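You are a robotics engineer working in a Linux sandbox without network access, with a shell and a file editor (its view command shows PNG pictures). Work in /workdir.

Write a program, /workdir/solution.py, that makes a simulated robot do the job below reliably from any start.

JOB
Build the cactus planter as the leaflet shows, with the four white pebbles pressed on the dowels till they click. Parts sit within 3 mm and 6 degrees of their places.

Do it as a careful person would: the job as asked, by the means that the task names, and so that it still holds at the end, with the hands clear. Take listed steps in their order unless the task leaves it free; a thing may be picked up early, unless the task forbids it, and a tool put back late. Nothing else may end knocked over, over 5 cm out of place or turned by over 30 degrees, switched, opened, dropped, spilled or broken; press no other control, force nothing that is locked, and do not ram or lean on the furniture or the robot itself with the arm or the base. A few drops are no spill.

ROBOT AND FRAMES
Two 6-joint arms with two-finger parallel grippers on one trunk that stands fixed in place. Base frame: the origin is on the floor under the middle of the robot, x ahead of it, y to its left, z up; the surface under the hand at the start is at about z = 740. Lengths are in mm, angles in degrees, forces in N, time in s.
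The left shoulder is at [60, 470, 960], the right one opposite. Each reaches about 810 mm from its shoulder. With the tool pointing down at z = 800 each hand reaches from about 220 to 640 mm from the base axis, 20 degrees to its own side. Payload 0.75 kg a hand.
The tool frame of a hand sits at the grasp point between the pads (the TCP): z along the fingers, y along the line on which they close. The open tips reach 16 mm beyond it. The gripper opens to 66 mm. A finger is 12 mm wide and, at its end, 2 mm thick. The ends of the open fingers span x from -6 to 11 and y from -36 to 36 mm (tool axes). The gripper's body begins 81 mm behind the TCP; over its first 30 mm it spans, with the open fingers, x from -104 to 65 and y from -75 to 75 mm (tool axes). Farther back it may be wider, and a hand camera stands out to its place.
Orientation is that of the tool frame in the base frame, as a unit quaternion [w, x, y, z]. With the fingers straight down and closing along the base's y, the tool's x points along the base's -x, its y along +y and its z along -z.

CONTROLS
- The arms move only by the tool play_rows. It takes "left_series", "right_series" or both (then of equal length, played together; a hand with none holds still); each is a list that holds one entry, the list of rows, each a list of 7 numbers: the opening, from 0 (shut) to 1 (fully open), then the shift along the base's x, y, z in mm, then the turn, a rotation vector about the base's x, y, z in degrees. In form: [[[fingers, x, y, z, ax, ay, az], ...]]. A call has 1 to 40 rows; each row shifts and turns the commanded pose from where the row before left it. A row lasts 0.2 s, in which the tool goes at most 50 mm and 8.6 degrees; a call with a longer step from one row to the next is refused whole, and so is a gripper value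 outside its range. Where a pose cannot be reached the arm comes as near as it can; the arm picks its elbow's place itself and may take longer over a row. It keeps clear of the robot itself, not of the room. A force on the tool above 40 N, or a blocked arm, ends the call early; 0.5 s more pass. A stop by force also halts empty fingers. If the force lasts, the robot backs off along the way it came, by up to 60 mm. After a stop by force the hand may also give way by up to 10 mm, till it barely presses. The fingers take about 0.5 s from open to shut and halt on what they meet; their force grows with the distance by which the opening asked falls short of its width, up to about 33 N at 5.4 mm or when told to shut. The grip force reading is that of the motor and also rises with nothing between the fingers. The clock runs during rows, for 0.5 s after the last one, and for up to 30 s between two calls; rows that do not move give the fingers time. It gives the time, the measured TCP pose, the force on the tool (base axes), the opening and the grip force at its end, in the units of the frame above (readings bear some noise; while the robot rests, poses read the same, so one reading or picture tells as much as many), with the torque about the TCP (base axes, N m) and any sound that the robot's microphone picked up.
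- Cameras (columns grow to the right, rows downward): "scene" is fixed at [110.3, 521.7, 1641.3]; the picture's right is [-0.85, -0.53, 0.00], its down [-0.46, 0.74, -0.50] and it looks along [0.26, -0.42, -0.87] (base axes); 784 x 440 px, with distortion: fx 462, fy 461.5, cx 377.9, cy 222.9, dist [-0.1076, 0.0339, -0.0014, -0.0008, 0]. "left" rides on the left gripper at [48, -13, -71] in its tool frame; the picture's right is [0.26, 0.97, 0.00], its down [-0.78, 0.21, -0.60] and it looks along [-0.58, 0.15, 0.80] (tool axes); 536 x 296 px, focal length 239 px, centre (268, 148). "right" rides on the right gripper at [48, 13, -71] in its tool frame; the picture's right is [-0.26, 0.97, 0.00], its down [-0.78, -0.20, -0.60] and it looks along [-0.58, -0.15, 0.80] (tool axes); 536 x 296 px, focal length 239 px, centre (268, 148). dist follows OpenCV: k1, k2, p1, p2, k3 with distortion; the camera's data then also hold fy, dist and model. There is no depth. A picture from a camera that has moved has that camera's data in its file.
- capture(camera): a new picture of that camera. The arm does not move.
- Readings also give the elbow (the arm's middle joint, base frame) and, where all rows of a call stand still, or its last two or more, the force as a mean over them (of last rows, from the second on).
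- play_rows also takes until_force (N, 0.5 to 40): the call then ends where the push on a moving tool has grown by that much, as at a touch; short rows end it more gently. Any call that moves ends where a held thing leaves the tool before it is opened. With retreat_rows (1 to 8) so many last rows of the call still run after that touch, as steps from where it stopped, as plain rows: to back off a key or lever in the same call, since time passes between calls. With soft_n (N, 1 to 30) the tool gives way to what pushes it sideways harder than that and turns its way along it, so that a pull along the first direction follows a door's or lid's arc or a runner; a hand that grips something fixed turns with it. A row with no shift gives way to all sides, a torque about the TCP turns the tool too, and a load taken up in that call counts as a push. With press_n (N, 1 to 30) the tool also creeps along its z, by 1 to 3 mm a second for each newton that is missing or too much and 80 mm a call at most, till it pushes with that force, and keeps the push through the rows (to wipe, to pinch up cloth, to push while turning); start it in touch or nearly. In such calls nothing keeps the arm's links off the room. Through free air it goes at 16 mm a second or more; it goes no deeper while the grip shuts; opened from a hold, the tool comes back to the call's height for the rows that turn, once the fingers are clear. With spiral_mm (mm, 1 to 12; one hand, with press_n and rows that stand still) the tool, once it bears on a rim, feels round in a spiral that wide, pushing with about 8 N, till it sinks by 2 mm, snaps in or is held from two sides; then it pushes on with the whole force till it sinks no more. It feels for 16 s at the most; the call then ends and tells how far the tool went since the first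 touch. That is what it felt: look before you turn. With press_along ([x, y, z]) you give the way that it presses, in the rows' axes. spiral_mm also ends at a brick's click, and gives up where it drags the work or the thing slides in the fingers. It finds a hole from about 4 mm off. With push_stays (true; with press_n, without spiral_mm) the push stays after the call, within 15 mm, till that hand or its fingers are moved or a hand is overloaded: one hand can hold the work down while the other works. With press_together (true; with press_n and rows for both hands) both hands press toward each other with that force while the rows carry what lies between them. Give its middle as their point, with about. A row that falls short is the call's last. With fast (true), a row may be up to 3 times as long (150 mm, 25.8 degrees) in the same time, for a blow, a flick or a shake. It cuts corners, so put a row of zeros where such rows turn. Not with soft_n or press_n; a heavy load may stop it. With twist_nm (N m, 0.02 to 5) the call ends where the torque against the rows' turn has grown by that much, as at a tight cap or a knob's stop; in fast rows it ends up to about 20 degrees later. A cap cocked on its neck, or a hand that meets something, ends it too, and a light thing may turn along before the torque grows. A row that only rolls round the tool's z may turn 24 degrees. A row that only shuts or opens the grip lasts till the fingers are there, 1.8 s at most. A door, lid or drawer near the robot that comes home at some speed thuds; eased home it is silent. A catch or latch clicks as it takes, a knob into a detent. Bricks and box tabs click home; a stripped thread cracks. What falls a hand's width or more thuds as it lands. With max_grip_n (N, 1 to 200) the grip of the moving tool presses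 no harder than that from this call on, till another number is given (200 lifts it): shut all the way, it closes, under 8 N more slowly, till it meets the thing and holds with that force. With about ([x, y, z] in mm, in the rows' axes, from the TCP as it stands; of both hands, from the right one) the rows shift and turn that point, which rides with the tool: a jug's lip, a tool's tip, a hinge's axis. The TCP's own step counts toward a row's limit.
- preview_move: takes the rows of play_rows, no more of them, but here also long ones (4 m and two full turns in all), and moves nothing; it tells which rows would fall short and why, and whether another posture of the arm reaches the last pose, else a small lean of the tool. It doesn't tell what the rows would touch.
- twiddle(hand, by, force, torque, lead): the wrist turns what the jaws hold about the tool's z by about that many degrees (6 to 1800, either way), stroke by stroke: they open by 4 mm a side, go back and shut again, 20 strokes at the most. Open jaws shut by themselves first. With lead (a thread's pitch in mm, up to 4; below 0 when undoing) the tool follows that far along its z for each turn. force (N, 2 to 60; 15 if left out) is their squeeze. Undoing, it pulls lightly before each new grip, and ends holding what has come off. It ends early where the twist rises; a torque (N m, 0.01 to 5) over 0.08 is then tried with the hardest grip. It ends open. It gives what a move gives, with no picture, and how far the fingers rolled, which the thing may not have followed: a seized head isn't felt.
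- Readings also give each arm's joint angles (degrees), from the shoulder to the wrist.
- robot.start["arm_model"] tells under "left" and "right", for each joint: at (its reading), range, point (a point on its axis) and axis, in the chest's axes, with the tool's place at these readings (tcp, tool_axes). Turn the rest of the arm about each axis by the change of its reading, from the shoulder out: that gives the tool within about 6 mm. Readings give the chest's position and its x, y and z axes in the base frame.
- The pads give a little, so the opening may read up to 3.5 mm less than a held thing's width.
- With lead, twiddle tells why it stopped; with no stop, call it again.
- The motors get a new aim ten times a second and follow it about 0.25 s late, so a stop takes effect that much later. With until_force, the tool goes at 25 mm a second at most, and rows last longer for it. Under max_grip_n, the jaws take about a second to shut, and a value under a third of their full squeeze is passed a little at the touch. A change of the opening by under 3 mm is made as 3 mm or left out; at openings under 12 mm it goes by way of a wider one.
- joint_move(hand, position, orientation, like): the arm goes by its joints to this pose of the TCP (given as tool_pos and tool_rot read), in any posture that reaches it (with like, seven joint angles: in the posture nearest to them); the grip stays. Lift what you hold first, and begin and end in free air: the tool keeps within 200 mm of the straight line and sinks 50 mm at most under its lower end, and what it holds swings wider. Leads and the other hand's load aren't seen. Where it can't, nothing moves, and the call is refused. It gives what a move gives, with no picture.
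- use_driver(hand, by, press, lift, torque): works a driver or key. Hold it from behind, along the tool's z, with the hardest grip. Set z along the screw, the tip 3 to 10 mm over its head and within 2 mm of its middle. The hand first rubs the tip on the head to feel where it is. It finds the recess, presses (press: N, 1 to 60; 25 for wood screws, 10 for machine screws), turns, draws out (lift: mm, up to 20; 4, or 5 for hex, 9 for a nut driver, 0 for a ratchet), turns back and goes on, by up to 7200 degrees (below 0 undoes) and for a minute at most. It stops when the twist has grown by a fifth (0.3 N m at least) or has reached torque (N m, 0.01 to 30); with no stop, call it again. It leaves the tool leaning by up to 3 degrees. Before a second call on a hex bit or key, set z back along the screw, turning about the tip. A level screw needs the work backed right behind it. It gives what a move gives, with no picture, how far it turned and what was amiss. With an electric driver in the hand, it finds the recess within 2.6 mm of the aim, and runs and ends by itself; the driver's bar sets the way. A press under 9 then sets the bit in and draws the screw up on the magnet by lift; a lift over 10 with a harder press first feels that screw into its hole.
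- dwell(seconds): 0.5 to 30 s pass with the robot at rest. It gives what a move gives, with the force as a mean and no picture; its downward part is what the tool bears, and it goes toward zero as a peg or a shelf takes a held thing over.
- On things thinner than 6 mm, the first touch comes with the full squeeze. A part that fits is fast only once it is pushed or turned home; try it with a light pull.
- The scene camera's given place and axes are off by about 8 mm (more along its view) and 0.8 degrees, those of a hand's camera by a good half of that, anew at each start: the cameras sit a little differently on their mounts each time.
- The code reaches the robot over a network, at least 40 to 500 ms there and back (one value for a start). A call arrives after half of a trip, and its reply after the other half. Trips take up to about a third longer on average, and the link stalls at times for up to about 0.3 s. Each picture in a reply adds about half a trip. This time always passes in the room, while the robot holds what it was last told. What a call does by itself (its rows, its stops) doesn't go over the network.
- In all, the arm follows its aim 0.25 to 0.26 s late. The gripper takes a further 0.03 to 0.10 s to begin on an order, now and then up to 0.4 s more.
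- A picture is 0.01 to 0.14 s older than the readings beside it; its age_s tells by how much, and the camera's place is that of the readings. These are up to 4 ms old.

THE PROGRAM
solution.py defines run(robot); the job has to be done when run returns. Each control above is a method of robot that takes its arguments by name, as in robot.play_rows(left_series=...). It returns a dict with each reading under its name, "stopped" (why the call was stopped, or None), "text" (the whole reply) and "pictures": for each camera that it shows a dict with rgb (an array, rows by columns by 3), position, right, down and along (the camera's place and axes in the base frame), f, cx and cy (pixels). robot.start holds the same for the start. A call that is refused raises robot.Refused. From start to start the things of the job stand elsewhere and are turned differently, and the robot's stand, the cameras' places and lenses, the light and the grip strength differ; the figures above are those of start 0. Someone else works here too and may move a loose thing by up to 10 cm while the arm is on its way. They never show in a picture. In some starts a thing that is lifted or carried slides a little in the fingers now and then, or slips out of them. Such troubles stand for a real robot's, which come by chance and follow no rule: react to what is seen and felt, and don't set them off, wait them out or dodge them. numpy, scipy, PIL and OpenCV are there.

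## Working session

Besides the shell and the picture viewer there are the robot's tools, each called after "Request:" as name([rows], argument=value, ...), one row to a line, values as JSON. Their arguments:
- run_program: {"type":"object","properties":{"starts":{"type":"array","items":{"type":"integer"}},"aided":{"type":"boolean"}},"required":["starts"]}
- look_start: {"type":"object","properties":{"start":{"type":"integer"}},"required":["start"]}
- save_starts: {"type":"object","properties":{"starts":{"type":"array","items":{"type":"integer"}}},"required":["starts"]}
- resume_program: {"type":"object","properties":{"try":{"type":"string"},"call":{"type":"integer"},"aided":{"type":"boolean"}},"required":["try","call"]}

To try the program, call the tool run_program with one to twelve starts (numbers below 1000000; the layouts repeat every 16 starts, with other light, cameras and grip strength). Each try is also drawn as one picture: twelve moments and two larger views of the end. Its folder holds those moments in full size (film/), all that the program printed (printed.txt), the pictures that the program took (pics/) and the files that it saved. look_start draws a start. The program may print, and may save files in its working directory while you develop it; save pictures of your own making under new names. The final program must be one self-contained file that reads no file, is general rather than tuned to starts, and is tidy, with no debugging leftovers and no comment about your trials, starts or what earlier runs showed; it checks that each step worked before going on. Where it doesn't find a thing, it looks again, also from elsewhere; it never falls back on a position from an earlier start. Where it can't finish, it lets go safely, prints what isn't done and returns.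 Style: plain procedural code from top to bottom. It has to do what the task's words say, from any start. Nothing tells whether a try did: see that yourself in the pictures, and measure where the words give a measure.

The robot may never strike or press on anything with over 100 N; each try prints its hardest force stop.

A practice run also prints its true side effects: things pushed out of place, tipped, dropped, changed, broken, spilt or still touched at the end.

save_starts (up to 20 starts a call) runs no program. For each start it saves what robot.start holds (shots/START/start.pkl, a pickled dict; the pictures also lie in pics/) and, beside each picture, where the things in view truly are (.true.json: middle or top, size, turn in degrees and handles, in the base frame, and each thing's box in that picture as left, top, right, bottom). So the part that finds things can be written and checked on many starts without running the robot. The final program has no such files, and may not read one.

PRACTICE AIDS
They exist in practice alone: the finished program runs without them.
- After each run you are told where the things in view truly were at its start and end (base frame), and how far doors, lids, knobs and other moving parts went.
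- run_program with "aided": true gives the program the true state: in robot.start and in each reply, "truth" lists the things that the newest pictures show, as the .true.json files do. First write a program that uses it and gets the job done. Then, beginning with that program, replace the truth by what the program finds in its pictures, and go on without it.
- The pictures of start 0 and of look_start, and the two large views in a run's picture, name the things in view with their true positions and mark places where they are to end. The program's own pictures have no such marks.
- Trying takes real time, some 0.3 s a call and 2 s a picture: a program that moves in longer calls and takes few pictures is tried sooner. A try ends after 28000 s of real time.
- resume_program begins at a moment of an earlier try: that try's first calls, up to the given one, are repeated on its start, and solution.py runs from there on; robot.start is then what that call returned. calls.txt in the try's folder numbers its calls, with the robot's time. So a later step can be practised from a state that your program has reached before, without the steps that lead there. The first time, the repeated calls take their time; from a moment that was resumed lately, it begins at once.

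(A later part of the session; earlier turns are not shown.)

```bash
cd /workdir && grep -v -e lower -e align runs/016_start46/dev.txt | cut -c1-130; grep -e lower -e align -e entry runs/016_start46/dev.txt | head -50
```

```text
=== state 62
take long slat left cost 0.98
  fit 64 long slat [554.51   0.94] [-0.   -0.   -0.05 -0.79 -0.17 -0.04]
  fit 66 long slat [645.     0.99] [-0.   -0.01 -0.01 -0.09  0.02 -0.05]
 grip 21.0 of 22 tilt -21.0 joints [36.04 48.69 72.93 13.01 74.84 31.73]
  fit 71 long slat [488.62   0.92] [-0.02  0.31 -0.23 -0.19 -0.46 -0.37]
  fit 73 long slat [493.31   1.  ] [-0.13  0.02  0.02  1.33  0.09 -1.11]
  slid 0.15
  fit 77 long slat [489.33   0.97] [-0.47 -0.79 -0.15 -0.15  0.01 -0.66]
  slid 0.15
  fit 77 base [989.55   0.87] [-0.   -0.02 -0.08 -0.55 -0.1   0.05]
  fit 80 long slat [484.1   1. ] [ 0.03  0.31  0.    1.5   0.11 -0.82]
  slid 0.14
 entry gap -1.07 (0, 0) [  59.86   55.37   48.67  -17.45   63.09 -122.35]
 seat gap 1.16
  fit 95 long slat [541.59   0.86] [-0.    0.   -0.18 -0.01  0.58  0.  ]
  fit 95 base [601.41   0.8 ] [-0.    0.    0.29  0.75 -0.03 -0.02]
=== state 95
take long slat left cost 5.53
  fit 97 long slat [434.16   0.9 ] [-0.    0.   -0.03 -0.21  0.06 -0.01]
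  fit 99 long slat [574.83   0.94] [ 0.    0.    0.02  0.19 -0.06 -0.02]
 grip 21.0 of 22 tilt -35.0 joints [ 62.68  35.22 107.66 -61.27  34.65 -65.57]
  fit 104 long slat [503.99   0.85] [ 0.03  0.08 -0.04 -0.18  0.29 -0.14]
  fit 106 long slat [513.17   0.89] [ 0.12 -0.56  0.03 -0.41  0.04  0.33]
  slid 0.14
  fit 110 long slat [505.06   0.74] [-0.08 -0.08  0.01 -2.9   0.05  0.25]
  slid 1.55
  fit 110 base [637.87   0.85] [ 0.    0.01  0.01  0.21 -0.06 -0.04]
  fit 113 long slat [512.3   0.9] [ 0.1  -0.8   0.1   2.34  0.03  0.21]
  slid 1.41
 entry gap -2.45 (0, 0) [  71.14   62.02   40.27  -33.6    63.28 -106.03]
 seat gap 0.9
  fit 129 long slat [489.01   0.85] [ 0.   -0.01 -0.16  0.16 -0.55 -0.  ]
  fit 129 base [327.9    0.96] [-0.01  0.01  0.15  0.02 -0.37  0.01]
=== state 129
take short slat left cost 0.76
  fit 131 short slat [385.31   1.  ] [ 0.01 -0.   -0.02 -0.43 -0.66 -0.04]
  fit 133 short slat [568.61   0.96] [-0.   -0.   -0.01 -0.03  0.09 -0.04]
 grip 21.0 of 22 tilt -14.0 joints [ 11.85  27.45 116.99   2.82  48.52   7.78]
  fit 137 short slat [504.99   0.93] [-0.01 -0.19 -0.2   0.36 -0.36 -0.46]
  fit 139 short slat [482.02   0.89] [-0.6  -0.48 -0.09 -1.09 -0.14  1.28]
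  slid 0.56
  fit 143 short slat [494.67   0.86] [-0.05  0.62 -0.08  1.15  0.09 -0.69]
  slid 0.55
  fit 143 base [758.22   0.82] [-0.01 -0.   -0.01 -0.03  0.45 -0.01]
  fit 146 short slat [503.11   0.89] [-0.46 -0.1  -0.1  -0.25 -0.03  0.5 ]
  slid 0.18
 entry gap -3.67 (0, 0) [ 59.81  50.58  56.98  10.65  61.36 137.67]
 seat gap 0.77
  fit 158 short slat [452.21   0.86] [ 0.    0.   -0.08 -0.34 -0.11  0.01]
  fit 158 base [260.69   0.92] [-0.    0.01 -0.08  0.05  0.33  0.07]
=== state 158
take short slat right cost 2.95
  fit 161 short slat [400.21   0.82] [ 0.02  0.    0.16 -0.31  0.23 -0.03]
  fit 163 short slat [583.34   0.91] [ 0.03  0.02 -0.14  0.16 -0.15  0.03]
 grip 21.0 of 22 tilt -21.0 joints [  66.47   52.28   68.16  -22.07   51.11 -101.88]
  fit 168 short slat [450.     0.91] [1.64 1.14 0.23 0.09 0.13 0.1 ]
  fit 170 short slat [454.64   0.89] [ 1.86 -0.57 -0.12 -0.23  0.07  0.84]
  slid 0.27
  fit 175 short slat [456.36   0.92] [ 1.61 -0.93 -0.3  -0.17  0.11  1.16]
  slid 0.34
  fit 175 base [825.23   0.91] [-0.01  0.01 -0.08  0.26 -0.92  0.09]
  fit 178 short slat [436.44   0.86] [ 1.19 -1.16 -0.31 -1.19  0.34 -0.54]
  slid 0.62
 entry gap 6.98 (0, 0) [ 35.6   43.58  71.53  21.24  48.62 126.03]
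  fit 186 short slat [440.52   0.83] [-0.82 -0.37 -0.63 -0.16 -0.3   1.28]
  slid 0.53
 entry gap 8.25 (0, 0) [ 36.33  43.49  71.03  18.55  49.06 127.97]
  fit 196 short slat [430.42   0.84] [-0.96  0.17 -0.46 -0.08 -0.28  0.85]
  slid 0.44
 entry gap 7.15 (1.8, 0) [ 36.01  43.36  71.56  18.91  48.67 127.51]
  fit 204 short slat [454.94   0.89] [ 1.51  0.15 -0.    0.83 -0.14  1.71]
  slid 0.58
 entry gap 7.24 (-1.8, 0) [ 36.51  43.83  70.66  18.7   48.9  128.63]
  fit 211 short slat [436.35   0.88] [ 0.61  0.51  0.18 -0.01 -0.01  0.01]
  slid 0.12
 entry gap 7.34 (0, 1.6) [ 36.15  43.89  70.5   18.71  49.14 127.9 ]
  fit 218 short slat [442.13   0.84] [-0.13 -1.29 -0.26 -0.01 -0.34  1.09]
  slid 0.3
 entry gap 6.14 (0, -1.6) [ 36.26  43.4   71.68  19.06  48.7  127.82]
  fit 227 short slat [437.64   0.88] [ 0.09  0.08  0.07 -0.03 -0.1   0.29]
  slid 0.11
 entry gap 7.26 (3.2, 0) [ 36.05  43.18  71.91  18.98  48.37 127.53]
  fit 236 short slat [446.54   0.9 ] [ 1.05 -0.16 -0.02  0.64 -0.24  1.87]
  slid 0.55
 entry gap 6.83 (-3.2, 0) [ 36.5   43.93  70.61  19.    48.69 128.1 ]
 seat gap 37.76
  fit 249 short slat [227.63   0.83] [ 0.01 -0.   -0.02  0.03  0.46  0.09]
  fit 249 base [473.43   0.64] [ 0.    0.    0.26 -0.77 -0.02  0.09]
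=== state 249
take long slat left cost 1.03
  fit 252 long slat [549.56   1.  ] [ 0.01 -0.    0.03 -0.06 -0.3  -0.03]
  fit 254 long slat [655.61   0.96] [-0.   -0.   -0.01 -0.36 -0.03 -0.05]
 grip 21.0 of 22 tilt -21.0 joints [ 22.63  31.54 108.86   9.09  58.58  16.12]
  fit 259 long slat [465.67   0.92] [ 0.18  0.39  0.01 -0.05 -0.38 -0.14]
  fit 261 long slat [484.19   1.  ] [ 0.09  0.21  0.02  0.6   0.05 -0.37]
  slid 0.07
  fit 265 long slat [442.44   0.91] [-0.55  3.45 -0.38  1.13  0.14  3.63]
  slid 0.73
  fit 265 base [470.94   0.62] [-0.01  0.01  0.12 -0.12 -0.2  -0.07]
  fit 268 long slat [471.03   0.98] [ 0.02 -2.69  0.38 -0.59 -0.18 -2.95]
  slid 0.63
 entry gap -3.54 (0, 0) [  58.83   58.01   43.53  -13.8    67.51 -124.75]
 seat gap 1.56
  fit 281 long slat [529.4    0.88] [-0.    0.   -0.15 -0.08  0.53 -0.01]
  fit 281 base [250.57   0.73] [ 0.01 -0.   -0.04 -0.25 -0.13 -0.03]
=== state 281
take long slat left cost 5.48
  fit 283 long slat [394.62   0.99] [ 0.02 -0.   -0.01  0.43 -0.29 -0.03]
  fit 285 long slat [571.6    0.99] [-0.   -0.    0.04  0.02 -0.12 -0.03]
 grip 21.0 of 22 tilt -35.0 joints [21.68 56.34 62.65 12.56 92.62 19.29]
  fit 290 long slat [498.44   0.88] [-0.22  0.19  0.28  0.02 -0.53 -0.35]
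  fit 292 long slat [488.42   0.88] [ 0.19  0.41 -0.05  0.12  0.02  0.45]
  slid 0.08
  fit 296 long slat [494.65   0.78] [-0.2   0.58 -0.16  1.05  0.15 -0.03]
  slid 0.39
  fit 296 base [363.86   0.61] [ 0.    0.    0.02  0.55  0.18 -0.07]
  fit 299 long slat [501.18   0.91] [ 0.05  1.43 -0.03  1.1   0.13  0.07]
  slid 0.24
 entry gap -1.07 (0, 0) [  71.19   61.98   40.28  -33.56   63.6  -105.61]
 seat gap 1.16
  fit 316 long slat [508.06   0.87] [-0.   -0.    0.14 -0.59  0.39 -0.03]
  fit 316 base [35.77  0.96] [-0.   -0.   -0.23 -0.04 -0.01  0.01]
=== state 316
  align [0.32 0.5  0.34] [-2.28  1.54 -7.19]
  align [-0.1   0.03 -0.05] [-0.52  0.62 -3.14]
  align [-0.02  0.15 -0.29] [-0.82  0.74 -1.21]
  align [-0.14 -0.04 -0.18] [ 1.34 -0.92 -6.32]
  align [0.16 0.09 0.04] [ 0.18  1.15 -2.09]
  align [-0.41  0.02 -0.06] [ 0.4  -0.57  1.29]
  align [-0.2   0.11  0.09] [-0.33  0.21  0.8 ]
  lower [-0.32  0.01  0.08] [-0.71  0.33 -3.85] lag 0
  lower [-0.55 -0.08  0.04] [-0.88  0.11  1.07] lag 0
 entry gap -1.07 (0, 0) [  59.86   55.37   48.67  -17.45   63.09 -122.35]
  lower [-0.66 -0.3  -0.09] [ -1.12  -0.   -31.76] lag 0
  lower [-0.59 -0.3   0.16] [ -1.05   0.87 -20.99] lag 0
  lower [-0.76 -0.65 -0.33] [ -0.64   0.12 -11.44] lag 0
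  lower [-0.65 -0.65 -0.3 ] [-0.46 -0.51 -1.18] lag 0
  lower [-0.54 -0.66 -0.28] [-0.35  0.23 -1.26] lag 2.5
  lower [-0.46 -0.55 -0.03] [-0.59  0.67 -1.16] lag 4.84
  lower [-0.46 -0.55 -0.03] [-0.69  0.67 -1.16] lag 7.34
  align [0.57 0.28 0.13] [-0.69  3.18 -8.36]
  align [0.1  0.18 0.11] [-0.5   1.32 -3.75]
  align [ 0.03  0.33 -0.03] [-0.64  0.61 -1.29]
  align [ 0.23  0.98 -0.38] [-2.39  0.66 -9.77]
  align [-0.23  0.49  0.02] [-1.    0.48 -4.22]
  align [-0.16  0.49  0.16] [-0.9   0.81 -2.11]
  align [-0.72 -0.09 -0.12] [ 0.76 -1.63  3.4 ]
  align [-0.45 -0.07  0.21] [0.68 0.42 4.2 ]
  align [-0.39  0.01 -0.38] [ 0.57 -1.15  6.81]
  align [-0.08  0.24 -0.16] [ 0.2  -0.08  6.81]
  lower [-0.34  0.15 -0.12] [-0.06 -0.15 -1.88] lag 0.22
  lower [-0.01  0.24 -0.38] [-0.62  0.84 -1.77] lag 2.56
  lower [-0.33  0.15  0.25] [-0.65  0.12  2.45] lag 0
 entry gap -2.45 (0, 0) [  71.14   62.02   40.27  -33.6    63.28 -106.03]
  lower [-1.07 -0.05  0.26] [  0.3   -0.2  -30.08] lag 0
  lower [-0.25 -0.09 -0.08] [ -0.48   0.55 -21.88] lag 0
  lower [-0.26 -0.2  -0.07] [-0.29  0.76 -9.34] lag 0
  lower [-0.57 -0.06 -0.18] [-0.47  0.22 -0.9 ] lag 0
  align [ 0.26  0.59 -0.03] [-2.32  1.88 -7.59]
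  align [-0.24 -0.09 -0.2 ] [ 0.37  0.42 -0.84]
  align [ 0.1  -0.28 -0.36] [ 1.66 -0.36 -9.15]
  align [ 0.11  0.28 -0.1 ] [-1.4   0.77 -3.31]
  align [-0.66 -0.22  0.05] [-0.03 -0.64  1.69]
  lower [-0.32 -0.05  0.35] [-0.05 -0.05 -3.96] lag 0
  lower [ 0.01 -0.11  0.12] [-0.03  1.06 -1.44] lag 0.18
  lower [-0.84 -0.52  0.26] [ 0.1  -0.08  3.67] lag 0
 entry gap -3.67 (0, 0) [ 59.81  50.58  56.98  10.65  61.36 137.67]
  lower [-0.91 -0.46  0.09] [  0.19   0.02 -15.06] lag 0
  lower [-1.01 -0.58 -0.3 ] [ 0.14 -0.07 -4.71] lag 0
  lower [-0.91 -0.35 -0.33] [-0.34  0.46 -2.79] lag 1.83
  lower [-0.66 -0.27 -0.17] [-0.75  0.94 -0.77] lag 1.59
  align [ 0.11  0.1  -0.02] [-0.17  0.58 -7.07]
  align [-0.58  0.32 -0.16] [-0.94 -1.35 -3.96]
```

```bash
cd /workdir && ls && wc -l src/*.py && cat build.sh && cat tail_dev.py
```

```text
__pycache__
ba0.py
boxfit.py
build.sh
dev.py
devlog.py
ev.sh
evalfind.py
geo0.py
kin0.py
labels.py
layouts.py
pics
pics.py
planter.py
plot.py
replay.py
runs
shapefit.py
shots
solution.py
src
start0
survey_opt.py
t.py
t2.py
t3.py
tail_dev.py
tail_exp.py
tail_survey.py
trk0.py
v
  143 src/p1_geometry.py
  120 src/p2_shapes.py
  148 src/p3_motion.py
  350 src/p4_vision.py
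  250 src/p5_find.py
  263 src/p6_plan.py
  105 src/p7_look.py
  173 src/p8_handle.py
 1552 total
#!/bin/bash
# build.sh -> planter.py ; build.sh final -> solution.py without #dev lines ; build.sh TAIL.py -> solution.py = planter.py + tail
cd /workdir
cat src/p[0-9]*.py > planter.py
if [ "$1" = final ]; then grep -v '#dev$' planter.py > solution.py
elif [ -n "$1" ]; then cat planter.py "$1" > solution.py; fi


def keep(world):
    import pickle
    robot, world.robot = world.robot, None
    pickle.dump(world, open(f'state_{robot.n}.pkl', 'wb')); world.robot = robot
    say('=== state', robot.n)


def run(robot):
    import sys, pickle, os, time; sys.path.insert(0, '/workdir'); import devlog
    np.set_printoptions(precision=2, suppress=True, linewidth=200)
    robot = devlog.Log(robot)
    if robot.start['time'] > 5:
        text = open(os.environ.get('RESUME', '/workdir/v/resume.txt')).read(); open('resume.txt', 'w').write(text); path, n = text.split()
        world = pickle.load(open(f'/workdir/runs/{path}/state_{n}.pkl', 'rb')); world.robot = robot; robot.n = int(n)
    else:
        world = new_world(robot); first_survey(world)
    for _ in range(6):
        keep(world)
        empty = [seat for seat in world.seats if seat.thing is None]
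        fill(world, [seat for seat in empty if seat.stage == empty[0].stage])
    keep(world)
    print('cpu', time.process_time())
```

```bash
cd /workdir && cat src/p0*.py 2>/dev/null; cat src/p1_*.py src/p2_*.py src/p3_*.py
```

```text
"""Builds the cactus planter: slats over the dowels, pebbles, gravel bed, cacti.

The hand cameras first survey the table. These pictures calibrate both arms and show
where the parts lie. Each part is then looked at from nearby, taken, put in its place
and checked. Lengths are in mm, angles in radians, poses are 4 x 4 matrices.
"""
from copy import copy
from types import SimpleNamespace

import cv2
import numpy as np
from scipy.spatial import ConvexHull
from scipy.spatial.transform import Rotation

cv2.setNumThreads(1)

DEG = np.pi / 180
TABLE = 740.0
HANDS = ("left", "right")
SIDE = {"left": -1, "right": 1}
UP = np.array([0.0, 0.0, 1.0])


def say(*words): #dev
    with open("dev.txt", "a") as f: print(*[np.round(w, 2) if isinstance(w, (float, np.ndarray, list)) else w for w in words], file=f) #dev
class Trouble(Exception):
    """A step did not work out."""


# ---------------------------------------------------------------- poses

def turn(axis, angle):
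    """The pose that turns about x, y or z (axis 0, 1 or 2); angle may be an array."""
    angle = np.asarray(angle, float)
    out = np.tile(np.eye(4), angle.shape + (1, 1))
    i, j = (axis + 1) % 3, (axis + 2) % 3
    out[..., i, i] = out[..., j, j] = np.cos(angle)
    out[..., j, i] = np.sin(angle)
    out[..., i, j] = -np.sin(angle)
    return out


def shift(x=0.0, y=0.0, z=0.0):
    out = np.eye(4)
    out[:3, 3] = x, y, z
    return out


def nudge(step):
    """The pose given by a rotation vector and a shift."""
    out = shift(*step[3:])
    out[:3, :3] = cv2.Rodrigues(np.array(step[:3], float))[0]
    return out


def pose_from(axes, place):
    out = shift(*place)
    out[:3, :3] = Rotation.from_matrix(axes).as_matrix()
    return out


def step_of(pose):
    """The inverse of nudge."""
    return np.r_[Rotation.from_matrix(pose[:3, :3]).as_rotvec(), pose[:3, 3]]


def inverse(pose):
    return np.linalg.inv(pose)


def apply(pose, points):
    return np.asarray(points, float) @ pose[:3, :3].T + pose[:3, 3]


def length(vectors):
    return np.linalg.norm(vectors, axis=-1)


def yaw_of(pose):
    return np.arctan2(pose[1, 0], pose[0, 0])


def lean_of(pose):
    """The angle between the pose's z axis and the vertical."""
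    return np.arccos(np.clip(pose[2, 2], -1, 1))


def flat_pose(x, y, z, yaw):
    return shift(x, y, z) @ turn(2, yaw)


# ---------------------------------------------------------------- the arms

ELBOW_AHEAD = 59.55
WRIST_TO_TCP = 199.7
TOOL_DOWN = turn(1, np.pi)
JOINT_LOW = np.array([-170, -100, 17, -150, 12, -168]) * DEG
JOINT_HIGH = np.array([170, 68.5, 160, 150, 120, 168]) * DEG
PAD_X = 3.0
TIP_Z = 16.0
FULL_OPENING = 66.0


def stated_build(hand):
    """An arm's geometry as its readings assume it; mount is the camera's pose in the tool frame."""
    side = SIDE[hand]
    axes = np.array([[-0.2564 * side, 0.9666, 0.0], [-0.7757, -0.2060 * side, -0.5967],
                     [-0.5768, -0.1528 * side, 0.8025]])
    return SimpleNamespace(side=side, shoulder=shift(60, -470 * side, 960), upper=300.0, fore=300.0,
                           offsets=np.zeros(6), mount=pose_from(axes.T, (48.15, 12.85 * side, -71.15)))


def arm_links(build, joints):
    """The frames after each of the six joints."""
    angles = np.moveaxis(joints + build.offsets, -1, 0)
    links = [build.shoulder @ turn(2, build.side * angles[0])]
    links.append(links[-1] @ turn(1, angles[1]))
    links.append(links[-1] @ shift(ELBOW_AHEAD, 0, build.upper) @ turn(1, angles[2] - np.pi / 2))
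    links.append(links[-1] @ shift(build.fore) @ turn(0, build.side * angles[3]))
    links.append(links[-1] @ turn(1, angles[4]))
    links.append(links[-1] @ turn(0, build.side * angles[5]))
    return links


def tool_at(build, joints):
    return arm_links(build, joints)[-1] @ shift(WRIST_TO_TCP) @ turn(1, np.pi / 2)


def joints_for(build, tool):
    """Joint readings for one or many tool poses; a pose out of reach gives a straight arm."""
    tool = inverse(build.shoulder) @ tool
    wrist = tool[..., :3, 3] - WRIST_TO_TCP * tool[..., :3, 2]
    heading = np.arctan2(wrist[..., 1], wrist[..., 0])
    rise = np.arctan2(wrist[..., 2], length(wrist[..., :2]))
    span, upper, fore = length(wrist), np.hypot(ELBOW_AHEAD, build.upper), build.fore
    over = np.arccos(np.clip((upper**2 + span**2 - fore**2) / (2 * upper * span), -1, 1))
    under = np.arccos(np.clip((fore**2 + span**2 - upper**2) / (2 * fore * span), -1, 1))
    lift = np.arctan2(build.upper, ELBOW_AHEAD) - rise - over
    rest = turn(1, rise - under) @ turn(2, -heading) @ tool @ turn(1, -np.pi / 2)
    return np.stack([build.side * heading, lift, np.pi / 2 + under - rise - lift,
                     build.side * np.arctan2(rest[..., 1, 0], -rest[..., 2, 0]),
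                     np.arccos(np.clip(rest[..., 0, 0], -1, 1)),
                     build.side * np.arctan2(rest[..., 0, 1], rest[..., 0, 2])], -1) - build.offsets


# ---------------------------------------------------------------- shapes

PLATE = 17.0
SLAT = 13.0
DOWEL_TOP = 67.0
DOWELS = np.array([[83.0, 38.0], [83.0, -38.0], [-83.0, 38.0], [-83.0, -38.0]])
BED = (140.0, 50.0, 52.0)
HOLE_PITCH = 46.0
STEM = 16.0
PEBBLE = 20.0


def solid(corners, colour, rounding=0.0):
    """A convex piece: its face planes, and points along its edges with the faces that meet there."""
    corners = np.array(corners, float)
    hull = ConvexHull(corners)
    normals = hull.equations[:, :3]
    points, ways, faces = [], [], []
    for i, triangle in enumerate(hull.simplices):
        for k, j in enumerate(hull.neighbors[i]):
            if j > i and normals[i] @ normals[j] < 0.99999:
                start, end = corners[np.delete(triangle, k)]
                count = int(np.ceil(length(end - start) / 4))
                points += [start + (end - start) * (n + 0.5) / count for n in range(count)]
                ways += [(end - start) / count] * count
                faces += [normals[[i, j]]] * count
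    centre = (corners.max(0) + corners.min(0)) / 2
    return SimpleNamespace(colour=colour, corners=corners[hull.vertices], centre=centre, rounding=rounding,
                           radius=length(corners - centre).max(),
                           planes=np.unique(hull.equations.round(5), axis=0),
                           points=np.array(points), ways=np.array(ways), faces=np.array(faces))


def circle(count):
    angles = np.arange(count) * 2 * np.pi / count
    return np.c_[np.cos(angles), np.sin(angles), np.zeros(count)]


def block(size, colour, at=(0, 0, 0), rounding=0.6):
    signs = np.array([[x, y, z] for x in (-1, 1) for y in (-1, 1) for z in (-1, 1)])
    return solid(signs * np.array(size) / 2 + at, colour, rounding)


def turned(profile, colour, at=(0, 0, 0), oval=1.0, count=16):
    """A piece as from a lathe, given by pairs of height and radius."""
    rings = [circle(count) * [radius, radius * oval, 0] + height * UP for height, radius in profile]
    return solid(np.vstack(rings) + at, colour)


def hole(x, y, z, radius=4.25):
    """The rim of a hole in a level face."""
    rim = circle(16) * radius
    return SimpleNamespace(colour="hole", corners=rim + [x, y, z], centre=np.array([x, y, z], float),
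                           radius=radius, rounding=0.0, planes=None, points=rim + [x, y, z],
                           ways=np.cross(UP, rim) * np.pi / 8, faces=np.tile([UP, -UP], (16, 1, 1)))


def slat_shape(size, colour):
    return [block((size, 22, SLAT), colour, rounding=1.2)] + [
        hole(end * (size / 2 - 12), 0, face * SLAT / 2) for end in (-1, 1) for face in (-1, 1)]


def cactus_shape(width, depth, height, colour, flower=None):
    outline = [(-1, 0.45), (-0.9, 0.66), (-0.7, 0.85), (-0.4, 0.97), (0, 1), (0.4, 0.93),
               (0.7, 0.74), (0.9, 0.47), (1, 0.18)]
    body = turned([(z * height / 2, r * width / 2) for z, r in outline], colour, oval=depth / width)
    pieces = [body, turned([(-STEM, 3.8), (0, 3.8)], "wood", at=(0, 0, -height / 2), count=12)]
    if flower:
        pieces.append(turned([(0, 5), (2.5, 7)], flower, at=(0, 0, height / 2), count=12))
    return pieces


SHAPES = {
    "slat board": [block((260, 240, 8), "blue")],
    "cactus board": [block((230, 210, 8), "blue"), block((200, 30, 18), "rail", at=(0, 74.5, 13))],
    "base": [block((196, 106, PLATE - 2.6), "orange", at=(0, 0, 1.3))] + [
        turned([(PLATE, 4), (DOWEL_TOP - 1.5, 4), (DOWEL_TOP, 3)], "wood", at=(x, y, -PLATE / 2), count=12)
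        for x, y in DOWELS],
    "long slat": slat_shape(190, "dark"),
    "short slat": slat_shape(100, "red"),
    "pebble": [turned([(-10, 8.6), (-7, 10.8), (-3, 11.8), (3, 11.8), (7, 10.8), (10, 8.6)], "white"),
               hole(0, 0, -PEBBLE / 2, 4.3)],
    "bed": [block(BED, "grey")] + [hole(n * HOLE_PITCH, 0, BED[2] / 2) for n in (-1, 0, 1)],
    "round cactus": cactus_shape(31, 29, 32, "lime", "pink"),
    "tall cactus": cactus_shape(24, 21, 55, "green"),
    "flat cactus": cactus_shape(33, 18, 44, "teal", "yellow"),
}
CORNERS = {kind: np.vstack([piece.corners for piece in pieces]) for kind, pieces in SHAPES.items()}


def finger_shape(side):
    """One finger of the shut gripper, from rows of z and the spans in x and y there."""
    rows = [(15.5, (-1.5, 7.5), (0, 2.6)), (-17, (-11, 15), (2.2, 15.5)), (-36, (-20, 19.5), (5.5, 22.5)),
            (-48, (-24, 27), (6, 28)), (-85, (-20, 20), (5, 25))]
    return [solid([[x, side * y, z] for z, xs, ys in pair for x in xs for y in ys], "black")
            for pair in zip(rows, rows[1:])]


COLOURS = sorted({piece.colour for pieces in SHAPES.values() for piece in pieces})
FINGERS = {side: finger_shape(side) for side in (-1, 1)}


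def hit_distances(piece, pose, eye, rays, swell=0.0):
    """How many ray lengths from the eye each ray enters the piece; infinite where it misses."""
    out = np.full(len(rays), np.inf)
    towards = apply(pose, piece.centre) - eye
    along = rays @ towards
    near = towards @ towards - along**2 / (rays**2).sum(1) < (piece.radius + 2 * abs(swell)) ** 2
    if piece.planes is None or not near.any():
        return out
    normals = piece.planes[:, :3] @ pose[:3, :3].T
    gaps = normals @ (eye - pose[:3, 3]) + piece.planes[:, 3] - swell
    rates = rays[near] @ normals.T + 1e-9
    crossings = -gaps / rates
    enter = np.where(rates < 0, crossings, -np.inf).max(1)
    leave = np.where(rates > 0, crossings, np.inf).min(1)
    out[near] = np.where((enter < leave) & (leave > 0), enter, np.inf)
    return out


# ---------------------------------------------------------------- moving

FRICTION = np.array([0.3, 0.85, 0.45, 0.12, 0.12, 0.3]) * DEG
STICKY = np.array([0, 1, 0, 0, 0, 1])  # joints that are left leaning on their friction after a move
NIMBLE = [1, 3, 4, 5]  # joints that make the fine steps
NOD = np.array([0, 0.5, 0, 0, 0, 0]) * DEG
PARKED = np.array([-18, -14, 107, 0, 87, -18]) * DEG


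def new_arm(hand):
    """joints are as read, aim is what the motors were last told, lead the part of it that overcomes friction."""
    return SimpleNamespace(hand=hand, stated=stated_build(hand), true=stated_build(hand), joints=None, aim=None,
                           lead=np.zeros(6), order=FULL_OPENING, opening=FULL_OPENING, held=None)


def tool_of(arm):
    return tool_at(arm.true, arm.joints)


def note(world, reply):
    for hand, arm in world.arms.items():
        axes = Rotation.from_quat(np.roll(reply[hand + "_tool_rot"], -1)).as_matrix()
        arm.joints = joints_for(arm.stated, pose_from(axes, reply[hand + "_tool_pos"]))
        arm.opening = reply[hand + "_gripper_width"]
    return reply


def aim_for(joints):
    """The aim at which these joints rest in the middle of their friction, against gravity."""
    sag = np.zeros(np.shape(joints))
    sag[..., 1] = -0.65 - 1.25 * np.sin(joints[..., 1])
    sag[..., 2] = -0.57
    sag[..., 3] = 0.45 * np.sin(joints[..., 3])
    sag[..., 4] = -0.3 * np.sin(joints[..., 1] + joints[..., 2] + joints[..., 4])
    return joints + sag * DEG


def play(world, arm, aims, **options):
    """Sends the motors through these aims, one a row, and returns the last reply."""
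    rows = []
    for aim in aims:
        before, after = tool_at(arm.stated, np.array([arm.aim, aim]))
        move = after[:3, 3] - before[:3, 3]
        spin = step_of(after @ inverse(before))[:3] / DEG
        parts = int(max(length(move) / 49, length(spin) / 8.4)) + 1
        rows += [np.r_[arm.order / FULL_OPENING, move / parts, spin / parts].tolist()] * parts
        arm.aim = aim
    for first in range(0, len(rows), 40):
        series = {arm.hand + "_series": [rows[first:first + 40]]}
        reply = note(world, world.robot.play_rows(**series, **options))
        if reply["stopped"]:
            say("STOPPED", reply["stopped"]) #dev
            anchor(world, arm, arm.joints)
            break
    return reply


def anchor(world, arm, joints):
    """Goes to these joints by an absolute move, after which the aim is known exactly."""
    arm.aim, arm.lead = aim_for(joints), np.zeros(6)
    tool = tool_at(arm.stated, arm.aim)
    note(world, world.robot.joint_move(
        hand=arm.hand, position=tool[:3, 3].tolist(),
        orientation=np.roll(Rotation.from_matrix(tool[:3, :3]).as_quat(), 1).tolist(),
        like=np.insert(arm.aim / DEG, 2, 0).tolist()))


def densely(waypoints, count=12):
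    return np.vstack([waypoints[0]] + [np.linspace(a, b, count + 1)[1:] for a, b in zip(waypoints, waypoints[1:])])


def glide(world, arm, waypoints, pace=36.0):
    """Goes through joint waypoints at pace mm a row, pushing each joint through its friction."""
    path = densely([arm.joints, *waypoints])
    tools = tool_at(arm.stated, path)
    shifts = length(np.diff(tools[:, :3, 3], axis=0))
    turns = length(np.diff(tools[:, :3, :3], axis=0).reshape(-1, 9)) / np.sqrt(2)
    effort = np.r_[0, np.cumsum(np.maximum(shifts, turns / DEG * 4.7) / pace + 1e-9)]
    count = int(effort[-1]) + 3
    speeds = np.minimum(2.5, np.minimum(np.arange(count) + 1, count - np.arange(count)))
    marks = np.r_[0, np.cumsum(speeds)] / speeds.sum() * effort[-1]
    stops = np.column_stack([np.interp(marks, effort, angles) for angles in path.T])
    push = np.tanh(np.diff(stops, axis=0) / speeds[:, None] * speeds.sum() / FRICTION * 3) * FRICTION
    aims = aim_for(stops[1:]) + push
    arm.lead = push[-1] * STICKY
    return play(world, arm, [*aims, aims[-1], aim_for(stops[-1]) + arm.lead])


def between(start, end, share):
    """The pose this share of the straight way from start to end."""
    pose = nudge(np.r_[step_of(end @ inverse(start))[:3] * share, 0, 0, 0]) @ start
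    pose[:3, 3] = start[:3, 3] + share * (end[:3, 3] - start[:3, 3])
    return pose


def line(arm, start, end):
    """Joint waypoints on the straight way between two tool poses."""
    step = step_of(inverse(start) @ end)
    shares = np.linspace(0, 1, int(max(length(step[3:]) / 12, length(step[:3]) / (4 * DEG))) + 2)[1:]
    tools = np.array([between(start, end, share) for share in shares])
    return np.clip(joints_for(arm.true, tools), JOINT_LOW - DEG, JOINT_HIGH + DEG)


def slide(world, arm, tool, pace=10.0):
    return glide(world, arm, line(arm, tool_of(arm), tool), pace)


def twists(frame, origin):
    """How turns about and shifts along a frame's axes move a body, as seen at the origin."""
    axes = frame[:3, :3]
    return np.block([[axes, np.zeros((3, 3))], [np.cross(axes.T, origin - frame[:3, 3]).T, axes]])


def joint_twists(build, joints, origin):
    return np.column_stack([twists(link, origin)[:, axis] * (1 if axis == 1 else build.side)
                            for link, axis in zip(arm_links(build, joints), (2, 1, 1, 0, 1, 0))])


def miss(arm, tool, point):
    """The turn and the shift, of a point of the tool frame, that are lacking to the wanted tool pose."""
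    now = tool_of(arm)
    return np.r_[step_of(tool @ inverse(now))[:3], apply(tool, point) - apply(now, point)]


def inch(world, arm, tool, point, rows=1):
    """A fine step, never upward, that brings a point of the tool frame to its place; the tool may lean a little for it.

    The motors ignore very small changes, so the step begins with a nod that stays within the shoulder's friction."""
    weights = np.array([25, 25, 100, 1, 1, 1])
    wanted = miss(arm, tool, point) * [0.7, 0.7, 0.7, 0.7, 0.7, 1]
    wanted[5] = min(wanted[5], 0)
    moves = joint_twists(arm.true, arm.joints, apply(tool_of(arm), point))[:, NIMBLE]
    step = np.zeros(6)
    step[NIMBLE] = np.linalg.lstsq(moves * weights[:, None], wanted * weights, rcond=None)[0]
    lead = arm.lead.copy()
    lead[1] = max(lead[1], 0.75 * FRICTION[1])
    if abs(step[5]) > 0.2 * DEG:
        lead[5] = 0.75 * FRICTION[5] * np.sign(step[5])
    aims = arm.aim + lead - arm.lead + np.outer(np.arange(1, rows + 1) / rows, step)
    arm.lead = lead
    return play(world, arm, [aims[0] - NOD, *aims, aims[-1]])


def set_opening(world, arm, opening):
    arm.order = min(opening, FULL_OPENING)
    return play(world, arm, [arm.aim] * 2)
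```

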